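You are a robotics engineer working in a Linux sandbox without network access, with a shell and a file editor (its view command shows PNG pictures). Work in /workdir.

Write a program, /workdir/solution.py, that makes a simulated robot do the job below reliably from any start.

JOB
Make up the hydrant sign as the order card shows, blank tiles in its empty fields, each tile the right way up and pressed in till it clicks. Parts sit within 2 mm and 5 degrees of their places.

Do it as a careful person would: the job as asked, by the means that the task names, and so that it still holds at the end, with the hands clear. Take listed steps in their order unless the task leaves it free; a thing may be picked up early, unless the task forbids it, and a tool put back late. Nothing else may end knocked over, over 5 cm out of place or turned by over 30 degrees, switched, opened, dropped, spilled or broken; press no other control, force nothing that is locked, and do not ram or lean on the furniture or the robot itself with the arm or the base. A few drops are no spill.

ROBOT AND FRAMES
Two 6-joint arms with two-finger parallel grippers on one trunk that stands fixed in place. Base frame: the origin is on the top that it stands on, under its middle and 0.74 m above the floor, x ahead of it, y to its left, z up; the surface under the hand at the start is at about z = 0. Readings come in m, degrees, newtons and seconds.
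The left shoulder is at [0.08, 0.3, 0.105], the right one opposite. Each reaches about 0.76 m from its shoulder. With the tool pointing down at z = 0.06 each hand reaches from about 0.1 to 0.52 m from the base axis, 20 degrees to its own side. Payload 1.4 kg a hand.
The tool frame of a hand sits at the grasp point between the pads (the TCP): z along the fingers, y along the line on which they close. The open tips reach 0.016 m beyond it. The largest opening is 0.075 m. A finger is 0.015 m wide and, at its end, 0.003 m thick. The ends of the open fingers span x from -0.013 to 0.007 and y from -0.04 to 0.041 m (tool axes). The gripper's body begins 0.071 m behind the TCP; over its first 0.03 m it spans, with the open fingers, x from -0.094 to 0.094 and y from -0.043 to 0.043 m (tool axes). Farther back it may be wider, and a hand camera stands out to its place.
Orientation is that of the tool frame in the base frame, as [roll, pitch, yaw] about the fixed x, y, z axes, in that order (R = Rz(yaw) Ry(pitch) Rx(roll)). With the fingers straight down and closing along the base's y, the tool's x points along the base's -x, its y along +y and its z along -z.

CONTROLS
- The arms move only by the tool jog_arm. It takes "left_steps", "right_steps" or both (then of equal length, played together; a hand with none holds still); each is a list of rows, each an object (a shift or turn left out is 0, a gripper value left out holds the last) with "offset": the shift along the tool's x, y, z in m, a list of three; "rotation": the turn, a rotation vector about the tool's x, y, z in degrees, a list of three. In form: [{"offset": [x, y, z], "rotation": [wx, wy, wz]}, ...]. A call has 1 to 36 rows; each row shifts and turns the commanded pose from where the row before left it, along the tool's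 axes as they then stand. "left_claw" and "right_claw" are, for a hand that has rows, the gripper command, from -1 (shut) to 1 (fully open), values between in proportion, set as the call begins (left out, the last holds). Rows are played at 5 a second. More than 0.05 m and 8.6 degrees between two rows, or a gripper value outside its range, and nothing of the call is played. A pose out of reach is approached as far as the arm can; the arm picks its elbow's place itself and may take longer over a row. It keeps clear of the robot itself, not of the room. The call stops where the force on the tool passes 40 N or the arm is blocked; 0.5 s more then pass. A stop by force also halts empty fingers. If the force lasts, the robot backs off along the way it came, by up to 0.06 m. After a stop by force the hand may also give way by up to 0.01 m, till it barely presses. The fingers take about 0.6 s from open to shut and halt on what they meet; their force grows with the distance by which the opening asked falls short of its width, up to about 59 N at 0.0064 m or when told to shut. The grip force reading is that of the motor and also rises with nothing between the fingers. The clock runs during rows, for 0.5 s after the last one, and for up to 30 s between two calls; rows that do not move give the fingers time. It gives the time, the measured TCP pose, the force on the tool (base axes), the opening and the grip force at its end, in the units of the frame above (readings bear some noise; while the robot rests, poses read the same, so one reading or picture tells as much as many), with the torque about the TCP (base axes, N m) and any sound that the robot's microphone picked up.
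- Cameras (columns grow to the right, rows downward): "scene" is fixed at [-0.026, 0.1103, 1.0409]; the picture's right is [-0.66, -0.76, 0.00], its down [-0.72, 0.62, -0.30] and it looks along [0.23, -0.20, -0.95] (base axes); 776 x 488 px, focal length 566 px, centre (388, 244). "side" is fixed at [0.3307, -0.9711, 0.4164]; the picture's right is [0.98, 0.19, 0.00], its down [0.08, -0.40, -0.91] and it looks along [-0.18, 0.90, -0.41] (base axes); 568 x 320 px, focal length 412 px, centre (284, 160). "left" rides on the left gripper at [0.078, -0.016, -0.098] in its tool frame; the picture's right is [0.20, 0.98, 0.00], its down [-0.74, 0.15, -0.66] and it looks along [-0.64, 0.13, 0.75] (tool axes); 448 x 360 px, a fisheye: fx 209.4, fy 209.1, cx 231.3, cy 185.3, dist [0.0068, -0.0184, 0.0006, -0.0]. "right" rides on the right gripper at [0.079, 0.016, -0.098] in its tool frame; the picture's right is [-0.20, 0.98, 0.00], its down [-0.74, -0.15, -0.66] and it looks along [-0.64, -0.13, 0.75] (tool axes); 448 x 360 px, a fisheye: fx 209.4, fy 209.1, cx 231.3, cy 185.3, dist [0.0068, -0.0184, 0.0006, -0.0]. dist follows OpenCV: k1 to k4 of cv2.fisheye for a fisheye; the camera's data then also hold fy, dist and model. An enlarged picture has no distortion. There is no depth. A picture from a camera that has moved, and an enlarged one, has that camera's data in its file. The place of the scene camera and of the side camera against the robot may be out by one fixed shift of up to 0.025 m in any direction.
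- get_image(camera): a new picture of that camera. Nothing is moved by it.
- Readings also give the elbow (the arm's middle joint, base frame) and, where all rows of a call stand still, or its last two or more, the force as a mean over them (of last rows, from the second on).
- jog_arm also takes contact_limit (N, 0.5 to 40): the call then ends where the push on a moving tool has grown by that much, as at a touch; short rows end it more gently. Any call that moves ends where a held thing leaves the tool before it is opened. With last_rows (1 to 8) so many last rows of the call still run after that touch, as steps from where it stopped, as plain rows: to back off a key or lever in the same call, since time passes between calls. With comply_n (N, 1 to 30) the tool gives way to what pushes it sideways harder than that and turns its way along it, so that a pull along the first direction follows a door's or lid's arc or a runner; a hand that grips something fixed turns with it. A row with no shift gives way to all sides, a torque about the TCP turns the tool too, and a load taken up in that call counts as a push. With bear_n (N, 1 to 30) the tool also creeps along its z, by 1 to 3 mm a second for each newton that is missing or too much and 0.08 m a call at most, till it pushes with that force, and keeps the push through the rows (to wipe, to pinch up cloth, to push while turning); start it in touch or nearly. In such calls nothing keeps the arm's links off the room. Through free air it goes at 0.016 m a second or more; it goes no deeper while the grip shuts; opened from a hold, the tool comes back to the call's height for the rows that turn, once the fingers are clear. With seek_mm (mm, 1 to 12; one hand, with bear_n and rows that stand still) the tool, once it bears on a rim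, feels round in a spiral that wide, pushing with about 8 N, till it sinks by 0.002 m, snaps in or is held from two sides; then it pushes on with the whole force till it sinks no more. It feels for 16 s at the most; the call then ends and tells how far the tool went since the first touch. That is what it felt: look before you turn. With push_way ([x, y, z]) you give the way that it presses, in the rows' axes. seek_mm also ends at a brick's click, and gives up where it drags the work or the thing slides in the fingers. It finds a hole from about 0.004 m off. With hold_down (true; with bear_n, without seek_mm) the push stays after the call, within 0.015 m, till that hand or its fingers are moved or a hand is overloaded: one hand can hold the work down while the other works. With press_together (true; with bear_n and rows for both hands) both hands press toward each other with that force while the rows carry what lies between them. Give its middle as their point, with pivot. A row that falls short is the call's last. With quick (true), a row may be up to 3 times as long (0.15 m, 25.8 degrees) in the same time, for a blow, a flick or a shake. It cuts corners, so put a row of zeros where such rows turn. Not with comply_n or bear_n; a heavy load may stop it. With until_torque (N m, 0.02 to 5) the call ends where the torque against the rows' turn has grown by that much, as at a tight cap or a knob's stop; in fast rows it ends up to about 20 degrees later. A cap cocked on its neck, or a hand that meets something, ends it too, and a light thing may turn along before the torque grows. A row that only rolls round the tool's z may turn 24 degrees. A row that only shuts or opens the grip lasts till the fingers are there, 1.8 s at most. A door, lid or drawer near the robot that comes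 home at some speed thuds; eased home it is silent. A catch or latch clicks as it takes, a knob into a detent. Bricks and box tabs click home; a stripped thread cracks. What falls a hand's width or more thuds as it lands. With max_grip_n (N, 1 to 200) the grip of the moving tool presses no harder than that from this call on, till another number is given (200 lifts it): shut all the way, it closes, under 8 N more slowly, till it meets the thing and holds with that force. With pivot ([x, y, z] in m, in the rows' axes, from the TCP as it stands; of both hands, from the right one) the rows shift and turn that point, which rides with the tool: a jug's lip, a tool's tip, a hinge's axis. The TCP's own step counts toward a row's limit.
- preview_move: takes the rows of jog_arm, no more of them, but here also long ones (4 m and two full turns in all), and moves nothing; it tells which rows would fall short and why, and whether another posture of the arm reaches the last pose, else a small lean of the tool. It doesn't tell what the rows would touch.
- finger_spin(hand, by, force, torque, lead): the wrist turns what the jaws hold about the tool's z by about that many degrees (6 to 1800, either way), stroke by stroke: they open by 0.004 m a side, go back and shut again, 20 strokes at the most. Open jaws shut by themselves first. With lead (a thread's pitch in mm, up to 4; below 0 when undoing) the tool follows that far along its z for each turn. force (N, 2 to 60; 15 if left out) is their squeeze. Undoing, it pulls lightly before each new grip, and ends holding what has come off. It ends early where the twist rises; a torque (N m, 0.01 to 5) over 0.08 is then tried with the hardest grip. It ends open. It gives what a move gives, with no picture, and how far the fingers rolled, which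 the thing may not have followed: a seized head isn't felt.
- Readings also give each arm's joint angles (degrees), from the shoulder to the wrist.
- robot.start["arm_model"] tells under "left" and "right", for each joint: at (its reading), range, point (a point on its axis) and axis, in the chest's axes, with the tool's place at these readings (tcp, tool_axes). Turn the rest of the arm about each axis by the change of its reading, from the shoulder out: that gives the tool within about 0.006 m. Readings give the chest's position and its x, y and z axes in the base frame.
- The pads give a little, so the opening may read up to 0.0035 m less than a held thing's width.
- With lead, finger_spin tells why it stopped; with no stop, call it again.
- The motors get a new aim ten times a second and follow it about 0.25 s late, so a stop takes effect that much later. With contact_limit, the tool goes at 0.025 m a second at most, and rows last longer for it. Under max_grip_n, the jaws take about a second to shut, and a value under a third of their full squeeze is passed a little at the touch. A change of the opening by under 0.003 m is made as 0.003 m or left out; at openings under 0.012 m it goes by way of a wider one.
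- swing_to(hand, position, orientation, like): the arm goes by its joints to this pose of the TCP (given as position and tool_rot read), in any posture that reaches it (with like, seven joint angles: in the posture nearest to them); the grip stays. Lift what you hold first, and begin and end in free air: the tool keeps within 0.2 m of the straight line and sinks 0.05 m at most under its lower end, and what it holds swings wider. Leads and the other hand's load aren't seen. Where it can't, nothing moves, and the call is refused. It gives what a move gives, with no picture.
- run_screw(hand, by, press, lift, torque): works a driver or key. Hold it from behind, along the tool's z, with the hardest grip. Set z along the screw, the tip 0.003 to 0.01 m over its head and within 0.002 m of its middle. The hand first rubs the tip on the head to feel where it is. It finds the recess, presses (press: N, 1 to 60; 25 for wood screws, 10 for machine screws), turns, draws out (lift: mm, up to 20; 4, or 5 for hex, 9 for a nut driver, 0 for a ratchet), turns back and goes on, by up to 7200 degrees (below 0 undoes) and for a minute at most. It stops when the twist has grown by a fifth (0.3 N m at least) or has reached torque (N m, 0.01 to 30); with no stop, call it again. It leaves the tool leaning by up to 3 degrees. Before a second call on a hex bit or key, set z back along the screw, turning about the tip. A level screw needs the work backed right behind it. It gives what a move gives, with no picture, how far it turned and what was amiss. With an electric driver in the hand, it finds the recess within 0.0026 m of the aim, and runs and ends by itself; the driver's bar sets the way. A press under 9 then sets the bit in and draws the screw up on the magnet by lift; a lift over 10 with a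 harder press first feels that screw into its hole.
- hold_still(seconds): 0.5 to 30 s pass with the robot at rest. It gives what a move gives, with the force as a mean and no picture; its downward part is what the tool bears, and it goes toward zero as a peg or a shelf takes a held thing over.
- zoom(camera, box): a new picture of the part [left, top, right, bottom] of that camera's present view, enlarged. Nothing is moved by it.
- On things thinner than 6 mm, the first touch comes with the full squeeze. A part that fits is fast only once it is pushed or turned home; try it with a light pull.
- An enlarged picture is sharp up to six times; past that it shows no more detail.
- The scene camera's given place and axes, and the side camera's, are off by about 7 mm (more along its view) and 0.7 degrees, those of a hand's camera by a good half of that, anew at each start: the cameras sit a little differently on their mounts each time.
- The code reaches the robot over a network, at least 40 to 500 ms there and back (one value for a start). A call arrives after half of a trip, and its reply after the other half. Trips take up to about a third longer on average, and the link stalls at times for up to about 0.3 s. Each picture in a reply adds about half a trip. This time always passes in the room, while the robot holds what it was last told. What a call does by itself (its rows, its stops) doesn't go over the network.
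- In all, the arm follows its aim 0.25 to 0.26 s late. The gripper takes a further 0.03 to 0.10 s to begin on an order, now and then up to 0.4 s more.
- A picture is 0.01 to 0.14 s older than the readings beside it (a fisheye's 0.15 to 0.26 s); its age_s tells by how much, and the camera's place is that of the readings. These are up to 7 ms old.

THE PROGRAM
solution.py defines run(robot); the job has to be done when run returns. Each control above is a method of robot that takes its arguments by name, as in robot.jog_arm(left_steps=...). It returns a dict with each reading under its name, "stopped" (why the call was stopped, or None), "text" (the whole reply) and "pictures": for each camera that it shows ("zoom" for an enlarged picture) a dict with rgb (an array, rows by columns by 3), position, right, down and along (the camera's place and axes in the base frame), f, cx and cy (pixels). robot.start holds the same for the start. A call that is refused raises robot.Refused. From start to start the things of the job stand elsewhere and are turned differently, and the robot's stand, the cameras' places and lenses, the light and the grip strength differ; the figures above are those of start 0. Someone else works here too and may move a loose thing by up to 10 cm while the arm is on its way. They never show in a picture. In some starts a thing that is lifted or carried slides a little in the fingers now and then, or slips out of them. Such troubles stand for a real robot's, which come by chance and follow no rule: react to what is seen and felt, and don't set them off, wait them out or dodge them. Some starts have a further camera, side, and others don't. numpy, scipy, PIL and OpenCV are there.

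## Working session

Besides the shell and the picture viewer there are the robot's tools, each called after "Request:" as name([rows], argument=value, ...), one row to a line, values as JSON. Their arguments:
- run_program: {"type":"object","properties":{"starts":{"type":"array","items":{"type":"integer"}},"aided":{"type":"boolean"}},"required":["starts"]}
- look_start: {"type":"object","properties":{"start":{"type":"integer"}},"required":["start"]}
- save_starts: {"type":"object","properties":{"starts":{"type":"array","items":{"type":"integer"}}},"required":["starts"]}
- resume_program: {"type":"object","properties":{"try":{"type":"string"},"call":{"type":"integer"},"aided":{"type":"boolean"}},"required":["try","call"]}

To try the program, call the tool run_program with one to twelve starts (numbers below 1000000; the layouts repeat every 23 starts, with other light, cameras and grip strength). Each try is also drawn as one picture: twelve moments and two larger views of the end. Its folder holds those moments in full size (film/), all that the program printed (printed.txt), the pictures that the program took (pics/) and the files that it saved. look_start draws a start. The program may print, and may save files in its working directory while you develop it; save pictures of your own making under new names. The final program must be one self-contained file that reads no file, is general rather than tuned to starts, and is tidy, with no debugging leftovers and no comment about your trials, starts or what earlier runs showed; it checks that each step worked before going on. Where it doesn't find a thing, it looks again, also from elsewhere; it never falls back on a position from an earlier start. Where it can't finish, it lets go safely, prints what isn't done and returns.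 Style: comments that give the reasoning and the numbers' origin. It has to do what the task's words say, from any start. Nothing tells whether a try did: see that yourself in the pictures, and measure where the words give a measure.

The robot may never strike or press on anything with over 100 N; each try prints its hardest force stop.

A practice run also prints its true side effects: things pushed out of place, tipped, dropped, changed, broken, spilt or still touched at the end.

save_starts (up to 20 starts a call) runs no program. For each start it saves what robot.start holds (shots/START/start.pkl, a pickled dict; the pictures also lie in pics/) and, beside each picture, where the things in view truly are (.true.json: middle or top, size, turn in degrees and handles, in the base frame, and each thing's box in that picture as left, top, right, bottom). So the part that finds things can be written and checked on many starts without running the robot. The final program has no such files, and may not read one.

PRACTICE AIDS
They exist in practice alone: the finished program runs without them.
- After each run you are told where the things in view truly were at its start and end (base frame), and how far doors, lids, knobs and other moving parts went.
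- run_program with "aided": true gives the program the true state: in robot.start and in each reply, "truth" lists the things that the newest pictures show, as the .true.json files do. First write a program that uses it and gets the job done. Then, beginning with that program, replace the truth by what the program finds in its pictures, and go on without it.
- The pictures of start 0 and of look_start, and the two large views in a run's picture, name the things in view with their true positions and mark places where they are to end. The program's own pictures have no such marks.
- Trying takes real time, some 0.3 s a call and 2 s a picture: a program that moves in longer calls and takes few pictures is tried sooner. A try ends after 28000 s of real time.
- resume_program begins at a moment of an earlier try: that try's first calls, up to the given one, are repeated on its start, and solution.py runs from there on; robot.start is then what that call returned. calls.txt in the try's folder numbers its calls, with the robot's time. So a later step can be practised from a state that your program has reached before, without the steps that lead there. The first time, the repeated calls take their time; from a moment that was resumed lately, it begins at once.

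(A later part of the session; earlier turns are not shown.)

View /workdir/runs/048_start155/film.png

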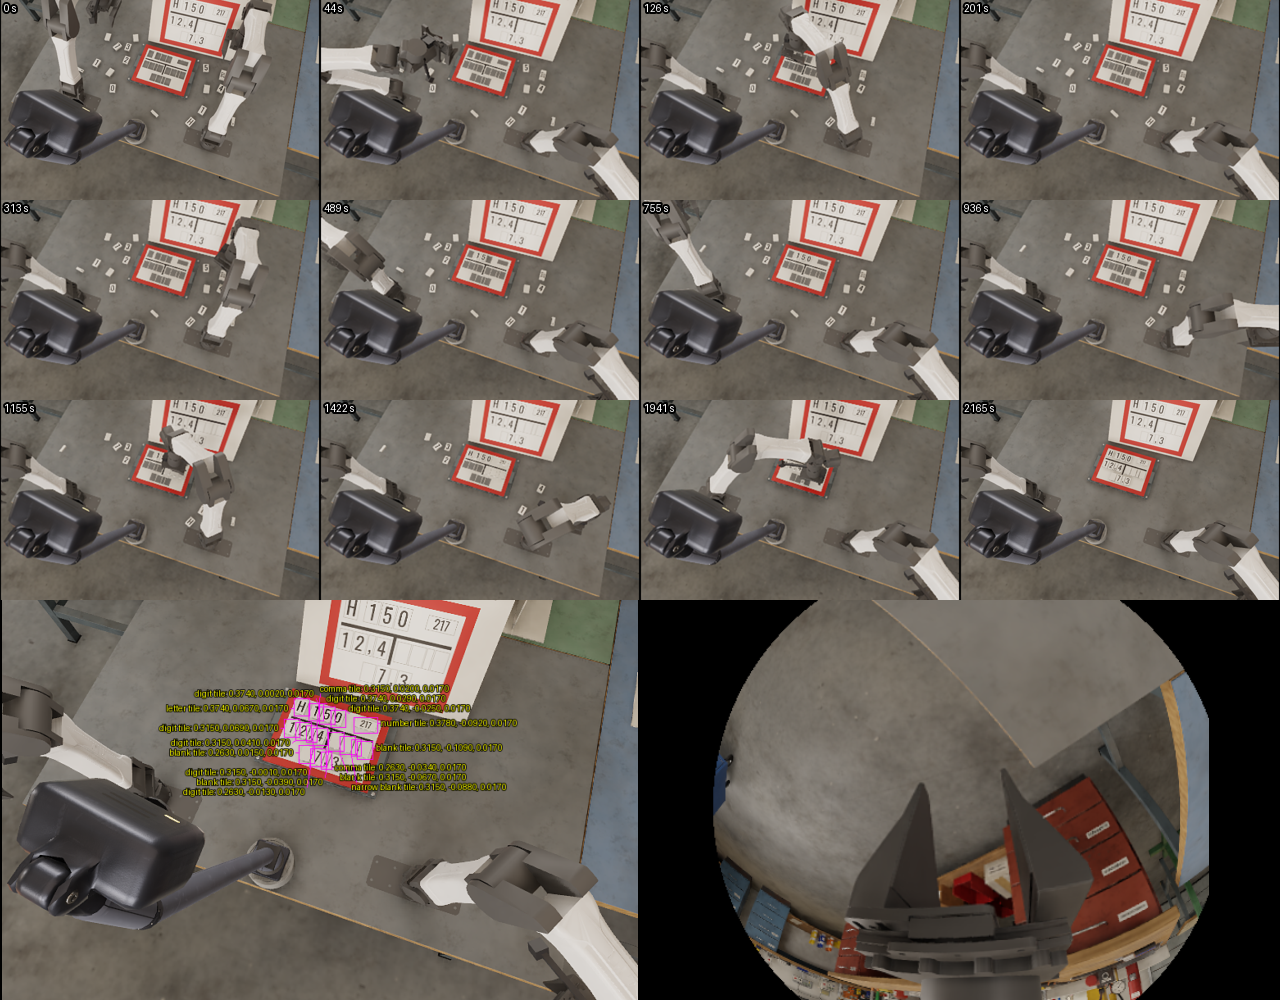

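```bash
cd /workdir; python3 dev/build.py final; wc solution.py; grep -nE "dbg|overlay|checkpoint|keep\(|traceback|pickle|open\(|DBG" solution.py; awk 'length>120' solution.py | wc -l; cat src/10_geom.py; sed -n 1,277p src/20_vision.py
```

```text
  2043  15008 113105 solution.py
0


# ---------------------------------------------------------------------------
# Poses are 4 x 4 matrices, lengths in mm.
# ---------------------------------------------------------------------------
def pose(turn=np.eye(3), place=(0, 0, 0)):
    T = np.eye(4)
    T[:3, :3], T[:3, 3] = turn, place
    return T


def shift(x=0.0, y=0.0, z=0.0):
    return pose(place=(x, y, z))


def turn_by(vector):
    """The rotation matrix of a rotation vector in degrees."""
    return cv2.Rodrigues(np.radians(np.asarray(vector, float)))[0]


def turn_of(T):
    """The rotation vector of a pose in degrees."""
    return Rotation.from_matrix(T[:3, :3]).as_rotvec(degrees=True)


def level(x, y, z, yaw=0.0):
    """A pose that is turned about the upright alone."""
    return pose(turn_by((0, 0, yaw)), (x, y, z))


def heading(way):
    """The yaw of a direction."""
    return np.degrees(np.arctan2(way[1], way[0]))


def yaw_of(T):
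    return heading(T[:, 0])


def tilt_of(T):
    return np.degrees(np.arccos(np.clip(T[2, 2], -1, 1)))


def twist(six):
    """The pose of a shift and a rotation vector."""
    return pose(turn_by(six[3:]), six[:3])


def untwist(T):
    return np.r_[T[:3, 3], turn_of(T)]


def inverse(T):
    return pose(T[:3, :3].T, -T[:3, :3].T @ T[:3, 3])


def carry(T, points):
    """Points of a pose's own frame in the frame that the pose is given in."""
    return np.asarray(points, float) @ T[:3, :3].T + T[:3, 3]


def norm(vector):
    return float(np.linalg.norm(vector))


def height_of(size):
    """A size has a third number only if that is not a tile's thickness."""
    return size[2] if len(size) > 2 else THICK


def on_edge(size):
    """The size of a tile that stands on a long side."""
    return THICK, max(size), min(size)


def box_corners(size, top=0.0):
    """The corners of a tile; its frame lies in the middle of its upper face."""
    return np.array([(x * size[0] / 2, y * size[1] / 2, z) for z in (top, top - height_of(size))
                     for x, y in ((-1, 1), (1, 1), (1, -1), (-1, -1))])


def rectangle_distance(points, size):
    """How far points lie outside a rectangle round the origin; negative inside."""
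    beyond = np.abs(points[..., :2]) - np.array(size[:2]) / 2
    return np.linalg.norm(np.maximum(beyond, 0), axis=-1) + np.minimum(beyond.max(-1), 0)


def lying(size, place):
    """The pose of a tile on the table, right under or over a given one."""
    return level(*place[:2, 3], TABLE + height_of(size), yaw_of(place))


HALF_TURN = level(0, 0, 0, 180)
POINT_DOWN = np.diag([1.0, -1.0, -1.0, 1.0])


# ---------------------------------------------------------------------------
# Pictures. A "view" is a thing's pose in the camera's frame.
# ---------------------------------------------------------------------------
class Picture:
    """A camera's picture with its lens and its given pose."""

    def __init__(self, data):
        self.rgb = np.asarray(data["rgb"])
        self.height, self.width = self.rgb.shape[:2]
        axes = np.array([data["right"], data["down"], data["along"]], float).T
        self.camera = pose(Rotation.from_matrix(axes).as_matrix(), 1000 * np.asarray(data["position"]))
        self.focal = np.array([data["f"], data.get("fy", data["f"])])
        self.centre = np.array([data["cx"], data["cy"]]) - 0.5  # array indices count pixel middles
        self.fisheye = data["dist"] if data.get("model") == "fisheye" else None
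        self.grey = self.rgb[..., 1].astype(np.float32)  # in green, the red border is dark

    def pixels(self, view, points):
        """Where points of a thing show; for a fisheye by OpenCV's formula."""
        seen = carry(view, points)
        if self.fisheye is None:
            return seen[..., :2] / np.maximum(seen[..., 2:], 1.0) * self.focal + self.centre
        aside = np.maximum(np.hypot(seen[..., 0], seen[..., 1]), 1e-9)
        angle = np.arctan2(aside, seen[..., 2])
        bent = angle * np.polyval(np.r_[self.fisheye[::-1], 1], angle ** 2)
        return seen[..., :2] * (bent / aside)[..., None] * self.focal + self.centre

    def holds(self, pixels, margin=0):
        return ((pixels >= margin) & (pixels <= np.array([self.width, self.height]) - 1 - margin)).all(-1)

    def box_round(self, view, points):
        """The zoom box that takes in these points."""
        pixels = self.pixels(view, points)
        corners = np.clip(np.r_[pixels.min(0), pixels.max(0)], 0, [self.width, self.height] * 2)
        return corners.astype(int).tolist()

    def on_plane(self, view, pixels):
        """Where the rays of an undistorted picture meet the plane z = 0 of a view."""
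        rays = np.c_[(np.reshape(pixels, (-1, 2)) - self.centre) / self.focal, np.ones(len(pixels))] @ view[:3, :3]
        eye = inverse(view)[:3, 3]
        return eye - rays * eye[2] / np.minimum(rays[:, 2:], -1e-3)

    def flatten(self, view, size, scale, image=None):
        """The plane z = 0 of a view as seen from straight above, and the part that is in the picture."""
        x, y = ((np.arange(round(side * scale)) + 0.5) / scale - side / 2 for side in size[:2])
        x, y = np.meshgrid(x, -y)
        pixels = self.pixels(view, np.dstack([x, y, 0 * x])).astype(np.float32)
        flat = cv2.remap(self.grey if image is None else image, pixels[..., 0], pixels[..., 1],
                         cv2.INTER_LINEAR, borderMode=cv2.BORDER_REPLICATE)
        return flat, self.holds(pixels)

    def redness(self):
        """Near 0 for white and grey, about 0.6 for the sign's border; the 20 stills the grain in the dark."""
        red, green, blue = np.moveaxis(self.rgb.astype(np.float32), -1, 0)
        return (red - np.maximum(green, blue)) / (red + 20)

    def cover(self, bodies, grow=3):
        """A mask of what convex bodies, each (view, corners), hide."""
        mask = np.zeros(self.grey.shape, np.uint8)
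        for view, corners in bodies:
            if carry(view, corners)[:, 2].min() > 5:
                cv2.fillConvexPoly(mask, cv2.convexHull(self.pixels(view, corners).round().astype(np.int32)), 1)
        return cv2.dilate(mask, np.ones((2 * grow + 1,) * 2, np.uint8))


def edge(start, end, bright, signed=1, count=None):
    """Samples of a straight edge, one every 2 mm unless counted, and 1.5 mm short of the corners.

    Each is a place, the edge's direction, the way to its brighter side, and whether that side is known.
    """
    length = norm(end - start)
    along = (end - start) / length
    places = start + np.outer(np.linspace(1.5, length - 1.5, count or max(2, int(length / 2))), along)
    return np.c_[places, np.tile(np.r_[along, bright, signed], (len(places), 1))]


def outline(x, y, size, bright=1):
    """The edges of a flat rectangle that is brighter outside (1) or inside (-1)."""
    corners = box_corners(size)[:4] + (x, y, 0)
    outward = np.array([(0, 1, 0), (1, 0, 0), (0, -1, 0), (-1, 0, 0)])
    return np.vstack([edge(corners[i], corners[(i + 1) % 4], bright * outward[i]) for i in range(4)])


def measure_edges(picture, view, edges, reach, hidden):
    """Look for each edge sample up to `reach` pixels to its sides: pixel, normal, steepness, in view.

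    The profile across the edge is a mean of five lines, against grain. Of two like steps in it the
    nearer wins, and a parabola through three samples places that to a fraction of a pixel.
    """
    places = edges[:, :3]
    pixels = picture.pixels(view, places)
    along = picture.pixels(view, places + 0.1 * edges[:, 3:6]) - pixels
    along /= np.linalg.norm(along, axis=1, keepdims=True) + 1e-12
    normal = along[:, ::-1] * (-1, 1)
    normal *= np.sign(((picture.pixels(view, places + 0.1 * edges[:, 6:9]) - pixels) * normal).sum(1))[:, None]
    offsets = np.arange(-reach - 2, reach + 2.1, 0.5)
    line = pixels[:, None] + offsets[:, None] * normal[:, None]
    profile = np.mean([cv2.remap(picture.grey, (line + k * along[:, None]).astype(np.float32), None,
                                 cv2.INTER_LINEAR, borderMode=cv2.BORDER_REPLICATE) for k in range(-2, 3)], axis=0)
    slope = 2 * gaussian_filter1d(profile, 1.6, axis=1, order=1, mode="nearest")
    slope = np.where(edges[:, 9:] > 0, slope, np.abs(slope))
    peaks = (slope[:, 4:-4] >= slope[:, 3:-5]) & (slope[:, 4:-4] >= slope[:, 5:-3])
    nearness = 1 - 0.5 * (offsets[4:-4] / reach) ** 2
    best = (slope[:, 4:-4] * peaks * nearness).argmax(1)
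    rows = np.arange(len(best))
    before, peak, after = (slope[rows, best + k] for k in (3, 4, 5))
    between = np.clip(0.25 * (before - after) / np.minimum(before - 2 * peak + after, -1e-6), -0.5, 0.5)
    visible = picture.holds(pixels, 3)
    if hidden is not None:
        column, row = pixels[visible].round().astype(int).T
        visible[visible] = hidden[row, column] == 0
    found = pixels + normal * (offsets[best + 4] + between)[:, None]
    return found, normal, peak * peaks[rows, best] * visible, visible


def fit_edges(picture, view, edges_from, reaches, doubt, hidden=None, faintest=4.0):
    """Move a view till the thing's edges lie on those of the picture.

    `edges_from` gives the edges that show from an eye's place, `doubt` how far the first guess may be
    out along and about the thing's axes. A step under `faintest` grey levels a pixel is taken for grain.
    Returns the view and the share of the edges that agree.
    """
    guess, stiffness = view, 1 / np.square(doubt)
    for reach in reaches:
        edges = edges_from(inverse(view)[:3, 3])
        found, normal, steepness, visible = measure_edges(picture, view, edges, reach, hidden)
        use = steepness > faintest
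        if use.sum() < 12:
            return view, 0.0

        def misses(trial):
            return ((picture.pixels(trial, edges[use, :3]) - found[use]) * normal[use]).sum(1)

        for spread in np.array([3, 2, 1, 1]) * max(0.4, reach / 5):  # far misses count less and less
            miss = misses(view)
            slopes = np.array([misses(view @ twist(0.01 * unit)) - miss for unit in np.eye(6)]).T / 0.01
            weight = 1 / (1 + (miss / spread) ** 2)
            pull = slopes.T @ (weight * miss) + stiffness * untwist(inverse(guess) @ view)
            view = view @ twist(-np.linalg.solve(slopes.T * weight @ slopes + np.diag(stiffness), pull))
    return view, (np.abs(misses(view)) < 0.4 * reaches[-1]).sum() / visible.sum()


# ---------------------------------------------------------------------------
# The sign
# ---------------------------------------------------------------------------
T_EDGES = np.vstack([outline(*BAR), outline(*STEM)])
T_JOINT = (np.abs(T_EDGES[:, 0]) <= 5) & (np.abs(T_EDGES[:, 1] - 22) <= 2)  # no edge shows where the strokes meet
PRINT_EDGES = np.vstack([outline(0, 0, WHITE, -1), T_EDGES[~T_JOINT]])
RIMS = [outline(x, y, np.add(size, PLAY)) for x, y, size in FIELDS]


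def sign_edges(filled=()):
    """The print's edges, and those rims of the empty recesses whose walls face away from the eye."""
    rims = np.vstack([PRINT_EDGES[:0]] + [rim for field, rim in enumerate(RIMS) if field not in filled])
    return lambda eye: np.vstack([PRINT_EDGES, rims[((eye - rims[:, :3]) * rims[:, 6:9]).sum(1) > 0]])


def draw_sign(scale, margin=0):
    """The empty sign on the table: each part's brightness as a share of its white's, and its redness."""
    half = np.array(SIGN) / 2 + margin
    drawing = np.full((round(2 * half[1] * scale), round(2 * half[0] * scale), 2), (0.45, 0), np.float32)
    patches = [((0, 0, SIGN), (0.25, 1)), ((0, 0, WHITE), (1, 0)), (BAR, (0.2, 0)), (STEM, (0.2, 0))]
    for (x, y, size), shade in patches + [(field, (0.55, 0)) for field in FIELDS]:
        (left, top), (right, bottom) = (np.round((half + (x, -y) + k * np.array(size)) * scale).astype(int)
                                        for k in (-0.5, 0.5))
        drawing[top:bottom, left:right] = shade
    return drawing


def framed_fields(picture):
    """The white fields inside whole red frames, as views that put the T's bar above the middle.

    The sign's field fills some 9000 pixels of the scene camera; gaps under 1500 are between other red things.
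    """
    red = cv2.morphologyEx((picture.redness() > 0.25).astype(np.uint8), cv2.MORPH_CLOSE, np.ones((3, 3)))
    contours, family = cv2.findContours(red, cv2.RETR_CCOMP, cv2.CHAIN_APPROX_NONE)
    lens = np.c_[np.r_[np.diag(picture.focal), [[0, 0]]], np.r_[picture.centre, 1]]
    views = []
    for index, contour in enumerate(contours):
        if family[0, index, 3] < 0 or cv2.contourArea(contour) < 1500:
            continue
        hull = cv2.convexHull(contour, clockwise=False)
        quad = cv2.approxPolyDP(hull, 0.03 * cv2.arcLength(hull, True), True)[:, 0].astype(float)
        if len(quad) != 4:
            continue
        fits = []
        for first in range(4):
            _, turn, place = cv2.solvePnP(box_corners(WHITE)[:4], np.roll(quad, first, 0), lens, None,
                                          flags=cv2.SOLVEPNP_SQPNP)
            fits.append(fit_edges(picture, pose(cv2.Rodrigues(turn)[0], place.ravel()), lambda eye: PRINT_EDGES,
                                  (5, 3, 2), np.full(6, 100.0)))
        view, agreement = max(fits, key=lambda fit: fit[1])
        if agreement > 0.8:  # the frame alone is under two thirds of the edges, so the T is there as well
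            views.append(view)
    return views


def search_sign(picture, guesses):
    """The view of the empty sign, from guesses that may each be 60 mm out along the table."""
    scale, reach = 0.5, 60
    drawing = cv2.GaussianBlur(draw_sign(scale, reach), (0, 0), 0.7)
    image = np.dstack([picture.grey / np.percentile(picture.grey, 90), np.clip(2 * picture.redness(), 0, 1)])
    matches = []
    for view in guesses:
        flat, inside = picture.flatten(view, SIGN, scale, image.astype(np.float32))
        scores = cv2.matchTemplate(drawing, flat, cv2.TM_CCOEFF_NORMED, mask=inside.astype(np.uint8))
        _, score, _, (column, row) = cv2.minMaxLoc(np.nan_to_num(scores, posinf=0, neginf=0))
        matches.append((score, view @ shift(reach - column / scale, row / scale - reach)))
    matches.sort(key=lambda match: -match[0])
    return max((fit_edges(picture, view, sign_edges(), (10, 6, 6, 3, 2), np.full(6, 100.0))
                for _, view in matches[:4]), key=lambda fit: fit[1])


# ---------------------------------------------------------------------------
# The tiles
# ---------------------------------------------------------------------------
# Doubts for `fit_edges`. A tile on the table may shift and turn; from close by its size also tells its height.
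ALONG_TABLE = np.array([10, 10, 0.02, 0.02, 0.02, 10])
ON_TABLE = np.array([10, 10, 3, 0.1, 0.1, 10])
SAME_INK = 0.13  # between the ink distance of like characters (up to 0.04) and that of unlike ones (from 0.18)
INK_SCALE = 2  # pixels a mm in the pictures of what is printed on a field or a tile


def tile_edges(size, on_table=True, blur=0.0):
    """A tile's outline from an eye's place, and the creases between its top and the sides that show.

    Only against the dark table is it known which side of the outline is the brighter one. A side that
    shows narrower than `blur` mm makes one edge, not two. Long and short edges get as many samples:
    light and shade shift an edge as a whole, so its length makes it no surer.
    """
    corners, height = box_corners(size), height_of(size)
    outward, up = np.array([(0, 1, 0), (1, 0, 0), (0, -1, 0), (-1, 0, 0)]), np.array([0, 0, 1])

    def edges_from(eye):
        def rounded(start, end, faces, outer=True, count=24):
            """An edge where it shows: a little inside the line in which its two faces would meet."""
            out = np.cross(end - start, eye - start) if outer else faces
            out = out * np.sign(out @ faces) / norm(out)
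            inset = ROUNDING * (out @ faces - 1) * out
            return edge(start - inset, end - inset, -out, on_table and outer, count)

        facing = [((eye - corners[i]) @ outward[i]) / norm(eye) for i in range(4)]
        edges = []
        for i, j in ((0, 1), (1, 2), (2, 3), (3, 0)):
            if facing[i] < 0:
                edges.append(rounded(corners[i], corners[j], outward[i] + up))
            elif facing[i] * height < blur:
                edges.append(rounded(*(corners[[i, j]] - up * height / 2), outward[i]))
            elif facing[i] > 0.15:  # in between, neither the one edge nor the two are exact
                edges.append(rounded(corners[i], corners[j], outward[i] + up, outer=False))
                edges.append(rounded(corners[i + 4], corners[j + 4], outward[i] - up))
            if facing[i] * facing[j] < 0 and max(facing[i], facing[j]) > 0.3:
                edges.append(rounded(corners[j], corners[j + 4], outward[i] + outward[j], count=8))
        return np.vstack(edges)
    return edges_from


def fit_tile(picture, guess, size, doubt, hidden, on_table=True):
    """Fit a lying tile: first along the table, then in height and tilt as well.

    An edge can latch on to its neighbour, so a poor fit is tried again from nearer and farther.
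    """
    pixel, blur = norm(guess[:3, 3]) / picture.focal[0], 3.5  # in mm; an edge's width in pixels of a soft lens
    edges, fits = tile_edges(size, on_table, blur * pixel), []
    farther = guess[:3, 3] @ guess[:3, :3] / norm(guess[:3, 3]) * 2 * doubt[2]
    for aside in (0 * farther, farther, -farther):
        view = guess @ shift(*aside)
        for reaches, freedom in (((3.0,), ALONG_TABLE), ((3.0, 2.0, 1.5), doubt)):
            reaches = np.maximum(np.divide(reaches, pixel), blur)
            view, agreement = fit_edges(picture, view, edges, reaches, freedom, hidden)
        fits.append((view, agreement))
        if agreement > 0.9:
            break
    return max(fits, key=lambda fit: fit[1])
```

```bash
cd /workdir; sed -n '320,$p' src/20_vision.py
```

```text
    def blank(self):
        return ink_distance(0 * self.ink, self.ink) < SAME_INK

    def upset(self):
        """Whether it has to be rolled over before it can be set."""
        return self.size in EDGEWISE or self.face_down and self.blank()

    def kind(self):
        """Its size when it lies flat."""
        return EDGEWISE.get(self.size, self.size)

    def distance(self, other):
        return norm(self.place[:2, 3] - other.place[:2, 3])

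    def lies_as(self, other):
        """Whether another sight of a tile is one of this: within the narrowest tile's width and 15 degrees."""
        turn = np.radians(yaw_of(self.place) - yaw_of(other.place))
        return self.distance(other) < NARROW[0] and abs(np.sin(turn)) < 0.25

    def covers(self, place):
        """Whether a place is too near to be another tile's middle: that keeps half a tile's thickness away."""
        return rectangle_distance((inverse(self.place) @ place)[:3, 3], self.size) <= 3

    def turn(self):
        """Take the other end for its top."""
        self.place, self.ink, self.rise = self.place @ HALF_TURN, self.ink[::-1, ::-1].copy(), -self.rise


def match_tile(bright, size, eye):
    """How well a tile fits the bright patches at each pixel (2 mm), and with which yaw it fits best.

    The score is the bright share of its top less that of a ring of 4 mm round it: 1 for a tile on its own.
    """
    yaws, scores = np.arange(0, 180, 6), []
    for yaw in yaws:
        top = carry(level(0, 0, 0, yaw), box_corners(size)[:4])[:, :2]
        foot = top + eye[:2] * height_of(size) / eye[2]  # it shows beside the top, on the eye's side
        face, whole = (cv2.fillConvexPoly(np.zeros((160, 160), np.uint8), cv2.convexHull(
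            (corners * (2, -2) + 79.5).round().astype(np.int32)), 1) for corners in (top, np.r_[top, foot]))
        ring = cv2.dilate(whole, cv2.getStructuringElement(cv2.MORPH_ELLIPSE, (17, 17))) - whole
        kernel = cv2.resize(face / face.sum() - ring / ring.sum(), (40, 40), interpolation=cv2.INTER_AREA)
        scores.append(cv2.filter2D(bright, -1, 16 * kernel, borderType=cv2.BORDER_CONSTANT))
    return np.max(scores, axis=0), yaws[np.argmax(scores, axis=0)]


def find_tiles(picture, world, middle, extent, hidden, close=False):
    """The tiles within a rectangle of the table, and the bright patches that fit none; `world` is the view of the sign.

    Only from close by does a tile's size tell its height, and may a finger hide some of it.
    """
    ground = level(*middle[:2], TABLE + THICK)
    flat, inside = picture.flatten(world @ ground, extent, 1)
    inside &= picture.flatten(world @ ground, extent, 1, hidden)[0] == 0
    if inside.sum() < 3000:
        return [], []
    # Tiles are about 1.7 times as bright as the table; opening wipes out all that is as small as they.
    table = cv2.morphologyEx(cv2.medianBlur(flat.astype(np.uint8), 15), cv2.MORPH_CLOSE, np.ones((9, 9)))
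    table = np.maximum(cv2.morphologyEx(table, cv2.MORPH_OPEN, np.ones((55, 55))), 0.8 * np.median(flat[inside]))
    bright = binary_fill_holes((flat > 1.33 * table) & inside).astype(np.float32)
    bright = cv2.resize(bright, None, fx=0.5, fy=0.5, interpolation=cv2.INTER_AREA)
    eye = inverse(world @ ground)[:3, 3]
    rows, columns = np.indices(bright.shape)
    match = cache(lambda size: match_tile(bright, size, eye))

    def fit(near, least, size):
        """The tile that fits best within a mask, or None if no whole one with the least score is there."""
        score, yaws = match(size)
        row, column = np.unravel_index((score * near).argmax(), score.shape)
        top = np.array([2 * column - extent[0] / 2, extent[1] / 2 - 2 * row, 0])
        guess = ground @ level(*top + (eye - top) * (height_of(size) - THICK) / eye[2], yaws[row, column])
        corners = carry(guess, box_corners(np.add(size, 8)))
        pixels = picture.pixels(world, corners).astype(int)
        if (score[row, column] <= least or not picture.holds(pixels).all()
                or rectangle_distance(corners - ground[:3, 3], extent).max() > 0
                or not close and hidden[pixels[:, 1], pixels[:, 0]].any()):
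            return None  # cut by a border, a wide tile looks like a narrow one
        view, agreement = fit_tile(picture, world @ guess, size, ON_TABLE if close else ALONG_TABLE, hidden)
        place, colour = inverse(world) @ view, picture.flatten(view, size, 1, picture.rgb)[0].mean((0, 1))
        if colour.min() < 0.55 * colour.max():
            return None  # more colour than any lamp gives to white: something on the floor
        if size in EDGEWISE:  # rare, so it has to fit clearly better, and at its own height: an arm errs by 7 mm
            agreement -= 0.1 + 0.02 * max(abs(place[2, 3] - TABLE - height_of(size)) - 7, 0)
        return Tile(place, size, read_ink(picture, view, size), agreement)

    tiles, patches, score = [], [], np.max([match(size)[0] for size in FLAT], axis=0)
    while score.max() > 0.5:
        row, column = np.unravel_index(score.argmax(), score.shape)
        near = (np.hypot(rows - row, columns - column) <= 8) & (score > 0)
        # Half of a flat tile may have the edges of a standing one, but not its score.
        as_good = max(score.max() - 0.15, 0.5)
        score[near] = 0
        likeliest, *sizes = sorted(FLAT, key=lambda size: -match(size)[0][row, column])
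        tile = fit(near, 0.5, likeliest)
        if tile is None or any(other.covers(tile.place) for other in tiles):
            continue
        if tile.agreement < 0.9:  # seen aslant, a tile's top and side together look like a longer tile
            rivals = [tile] + [fit(near, as_good, size) for size in (*sizes, *EDGEWISE)]
            tile = max(filter(None, rivals), key=lambda rival: rival.agreement)
        (tiles if tile.agreement > 0.7 else patches).append(tile)  # one side in four may be lost in shade
    return tiles, patches


def resting(x, y, yaw, size, heights):
    """The pose of a tile that lies on uneven ground: its middle is as low as that allows."""
    under = np.array(list(product(*(np.linspace(1.5 - side / 2, side / 2 - 1.5, int(side)) for side in size[:2]), [0])))
    ground = heights(carry(level(x, y, 0, yaw), under))
    *slopes, height = linprog((0, 0, 1), -(under + (0, 0, 1)), -ground, bounds=[(-0.8, 0.8)] * 2 + [(None, None)]).x
    tilt = turn_by(np.degrees(np.arctan((slopes[1], -slopes[0], 0))))
    return level(x, y, height + height_of(size) / tilt[2, 2], yaw) @ pose(tilt)


def find_stray(before, picture, world, size, heights):
    """A tile that has come to lie on the holder since an earlier picture, and how much of its outline is new."""
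    scale, extent, ground = 1.5, np.add(HOLDER, 80), shift(z=THICK)
    old, new = (cv2.GaussianBlur(np.log(shot.flatten(world @ ground, extent, scale)[0] + 20), (0, 0), 1.0)
                for shot in (before, picture))
    slopes = [np.dstack(np.gradient(image))[..., ::-1] * (scale, -scale) for image in (new, new - old)]
    corners, scores = box_corners(size)[:4], []
    for yaw in range(0, 180, 4):
        turn, score = level(0, 0, 0, yaw), 0
        ends = (carry(turn, corners)[:, :2] * (scale, -scale) + 50).round().astype(int).tolist()
        for axis in (0, 1):
            kernel = np.zeros((101, 101), np.float32)
            for side in (1 - axis, 3 - axis):
                cv2.line(kernel, ends[side], ends[(side + 1) % 4], 1)
            # White on white, an outline steps by some 3 % a mm; more than that is no further proof.
            fresh = np.clip(np.minimum(*(np.abs(slope @ turn[:2, axis]) for slope in slopes)) / 0.03 - 0.2, 0, 1)
            kernel /= 2 * kernel.sum()
            score = score + cv2.filter2D(fresh.astype(np.float32), -1, kernel, borderType=cv2.BORDER_CONSTANT)
        scores.append(score)
    margin = round(25 * scale)  # farther out, a tile lies on the table
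    scores = np.array(scores)[:, margin:-margin, margin:-margin]
    step, row, column = np.unravel_index(scores.argmax(), scores.shape)
    right, down = (np.array([column, row]) + margin + 0.5) / scale - extent / 2
    place = ground @ level(right, -down, 0, 4 * step)
    eye = inverse(world)[:3, 3]
    for last in (False, False, True):
        # Its height follows from what lies under it, and its place from where that height meets the ray.
        height = resting(*place[:2, 3], yaw_of(place), size, heights)[2, 3]
        x, y, _ = eye + (place[:3, 3] - eye) * (height - eye[2]) / (place[2, 3] - eye[2])
        place = resting(x, y, yaw_of(place), size, heights)
        if not last:
            place = inverse(world) @ fit_tile(picture, world @ place, size, ALONG_TABLE, None, False)[0]
    return Tile(place, size, read_ink(picture, world @ place, size), float(scores.max()))
```

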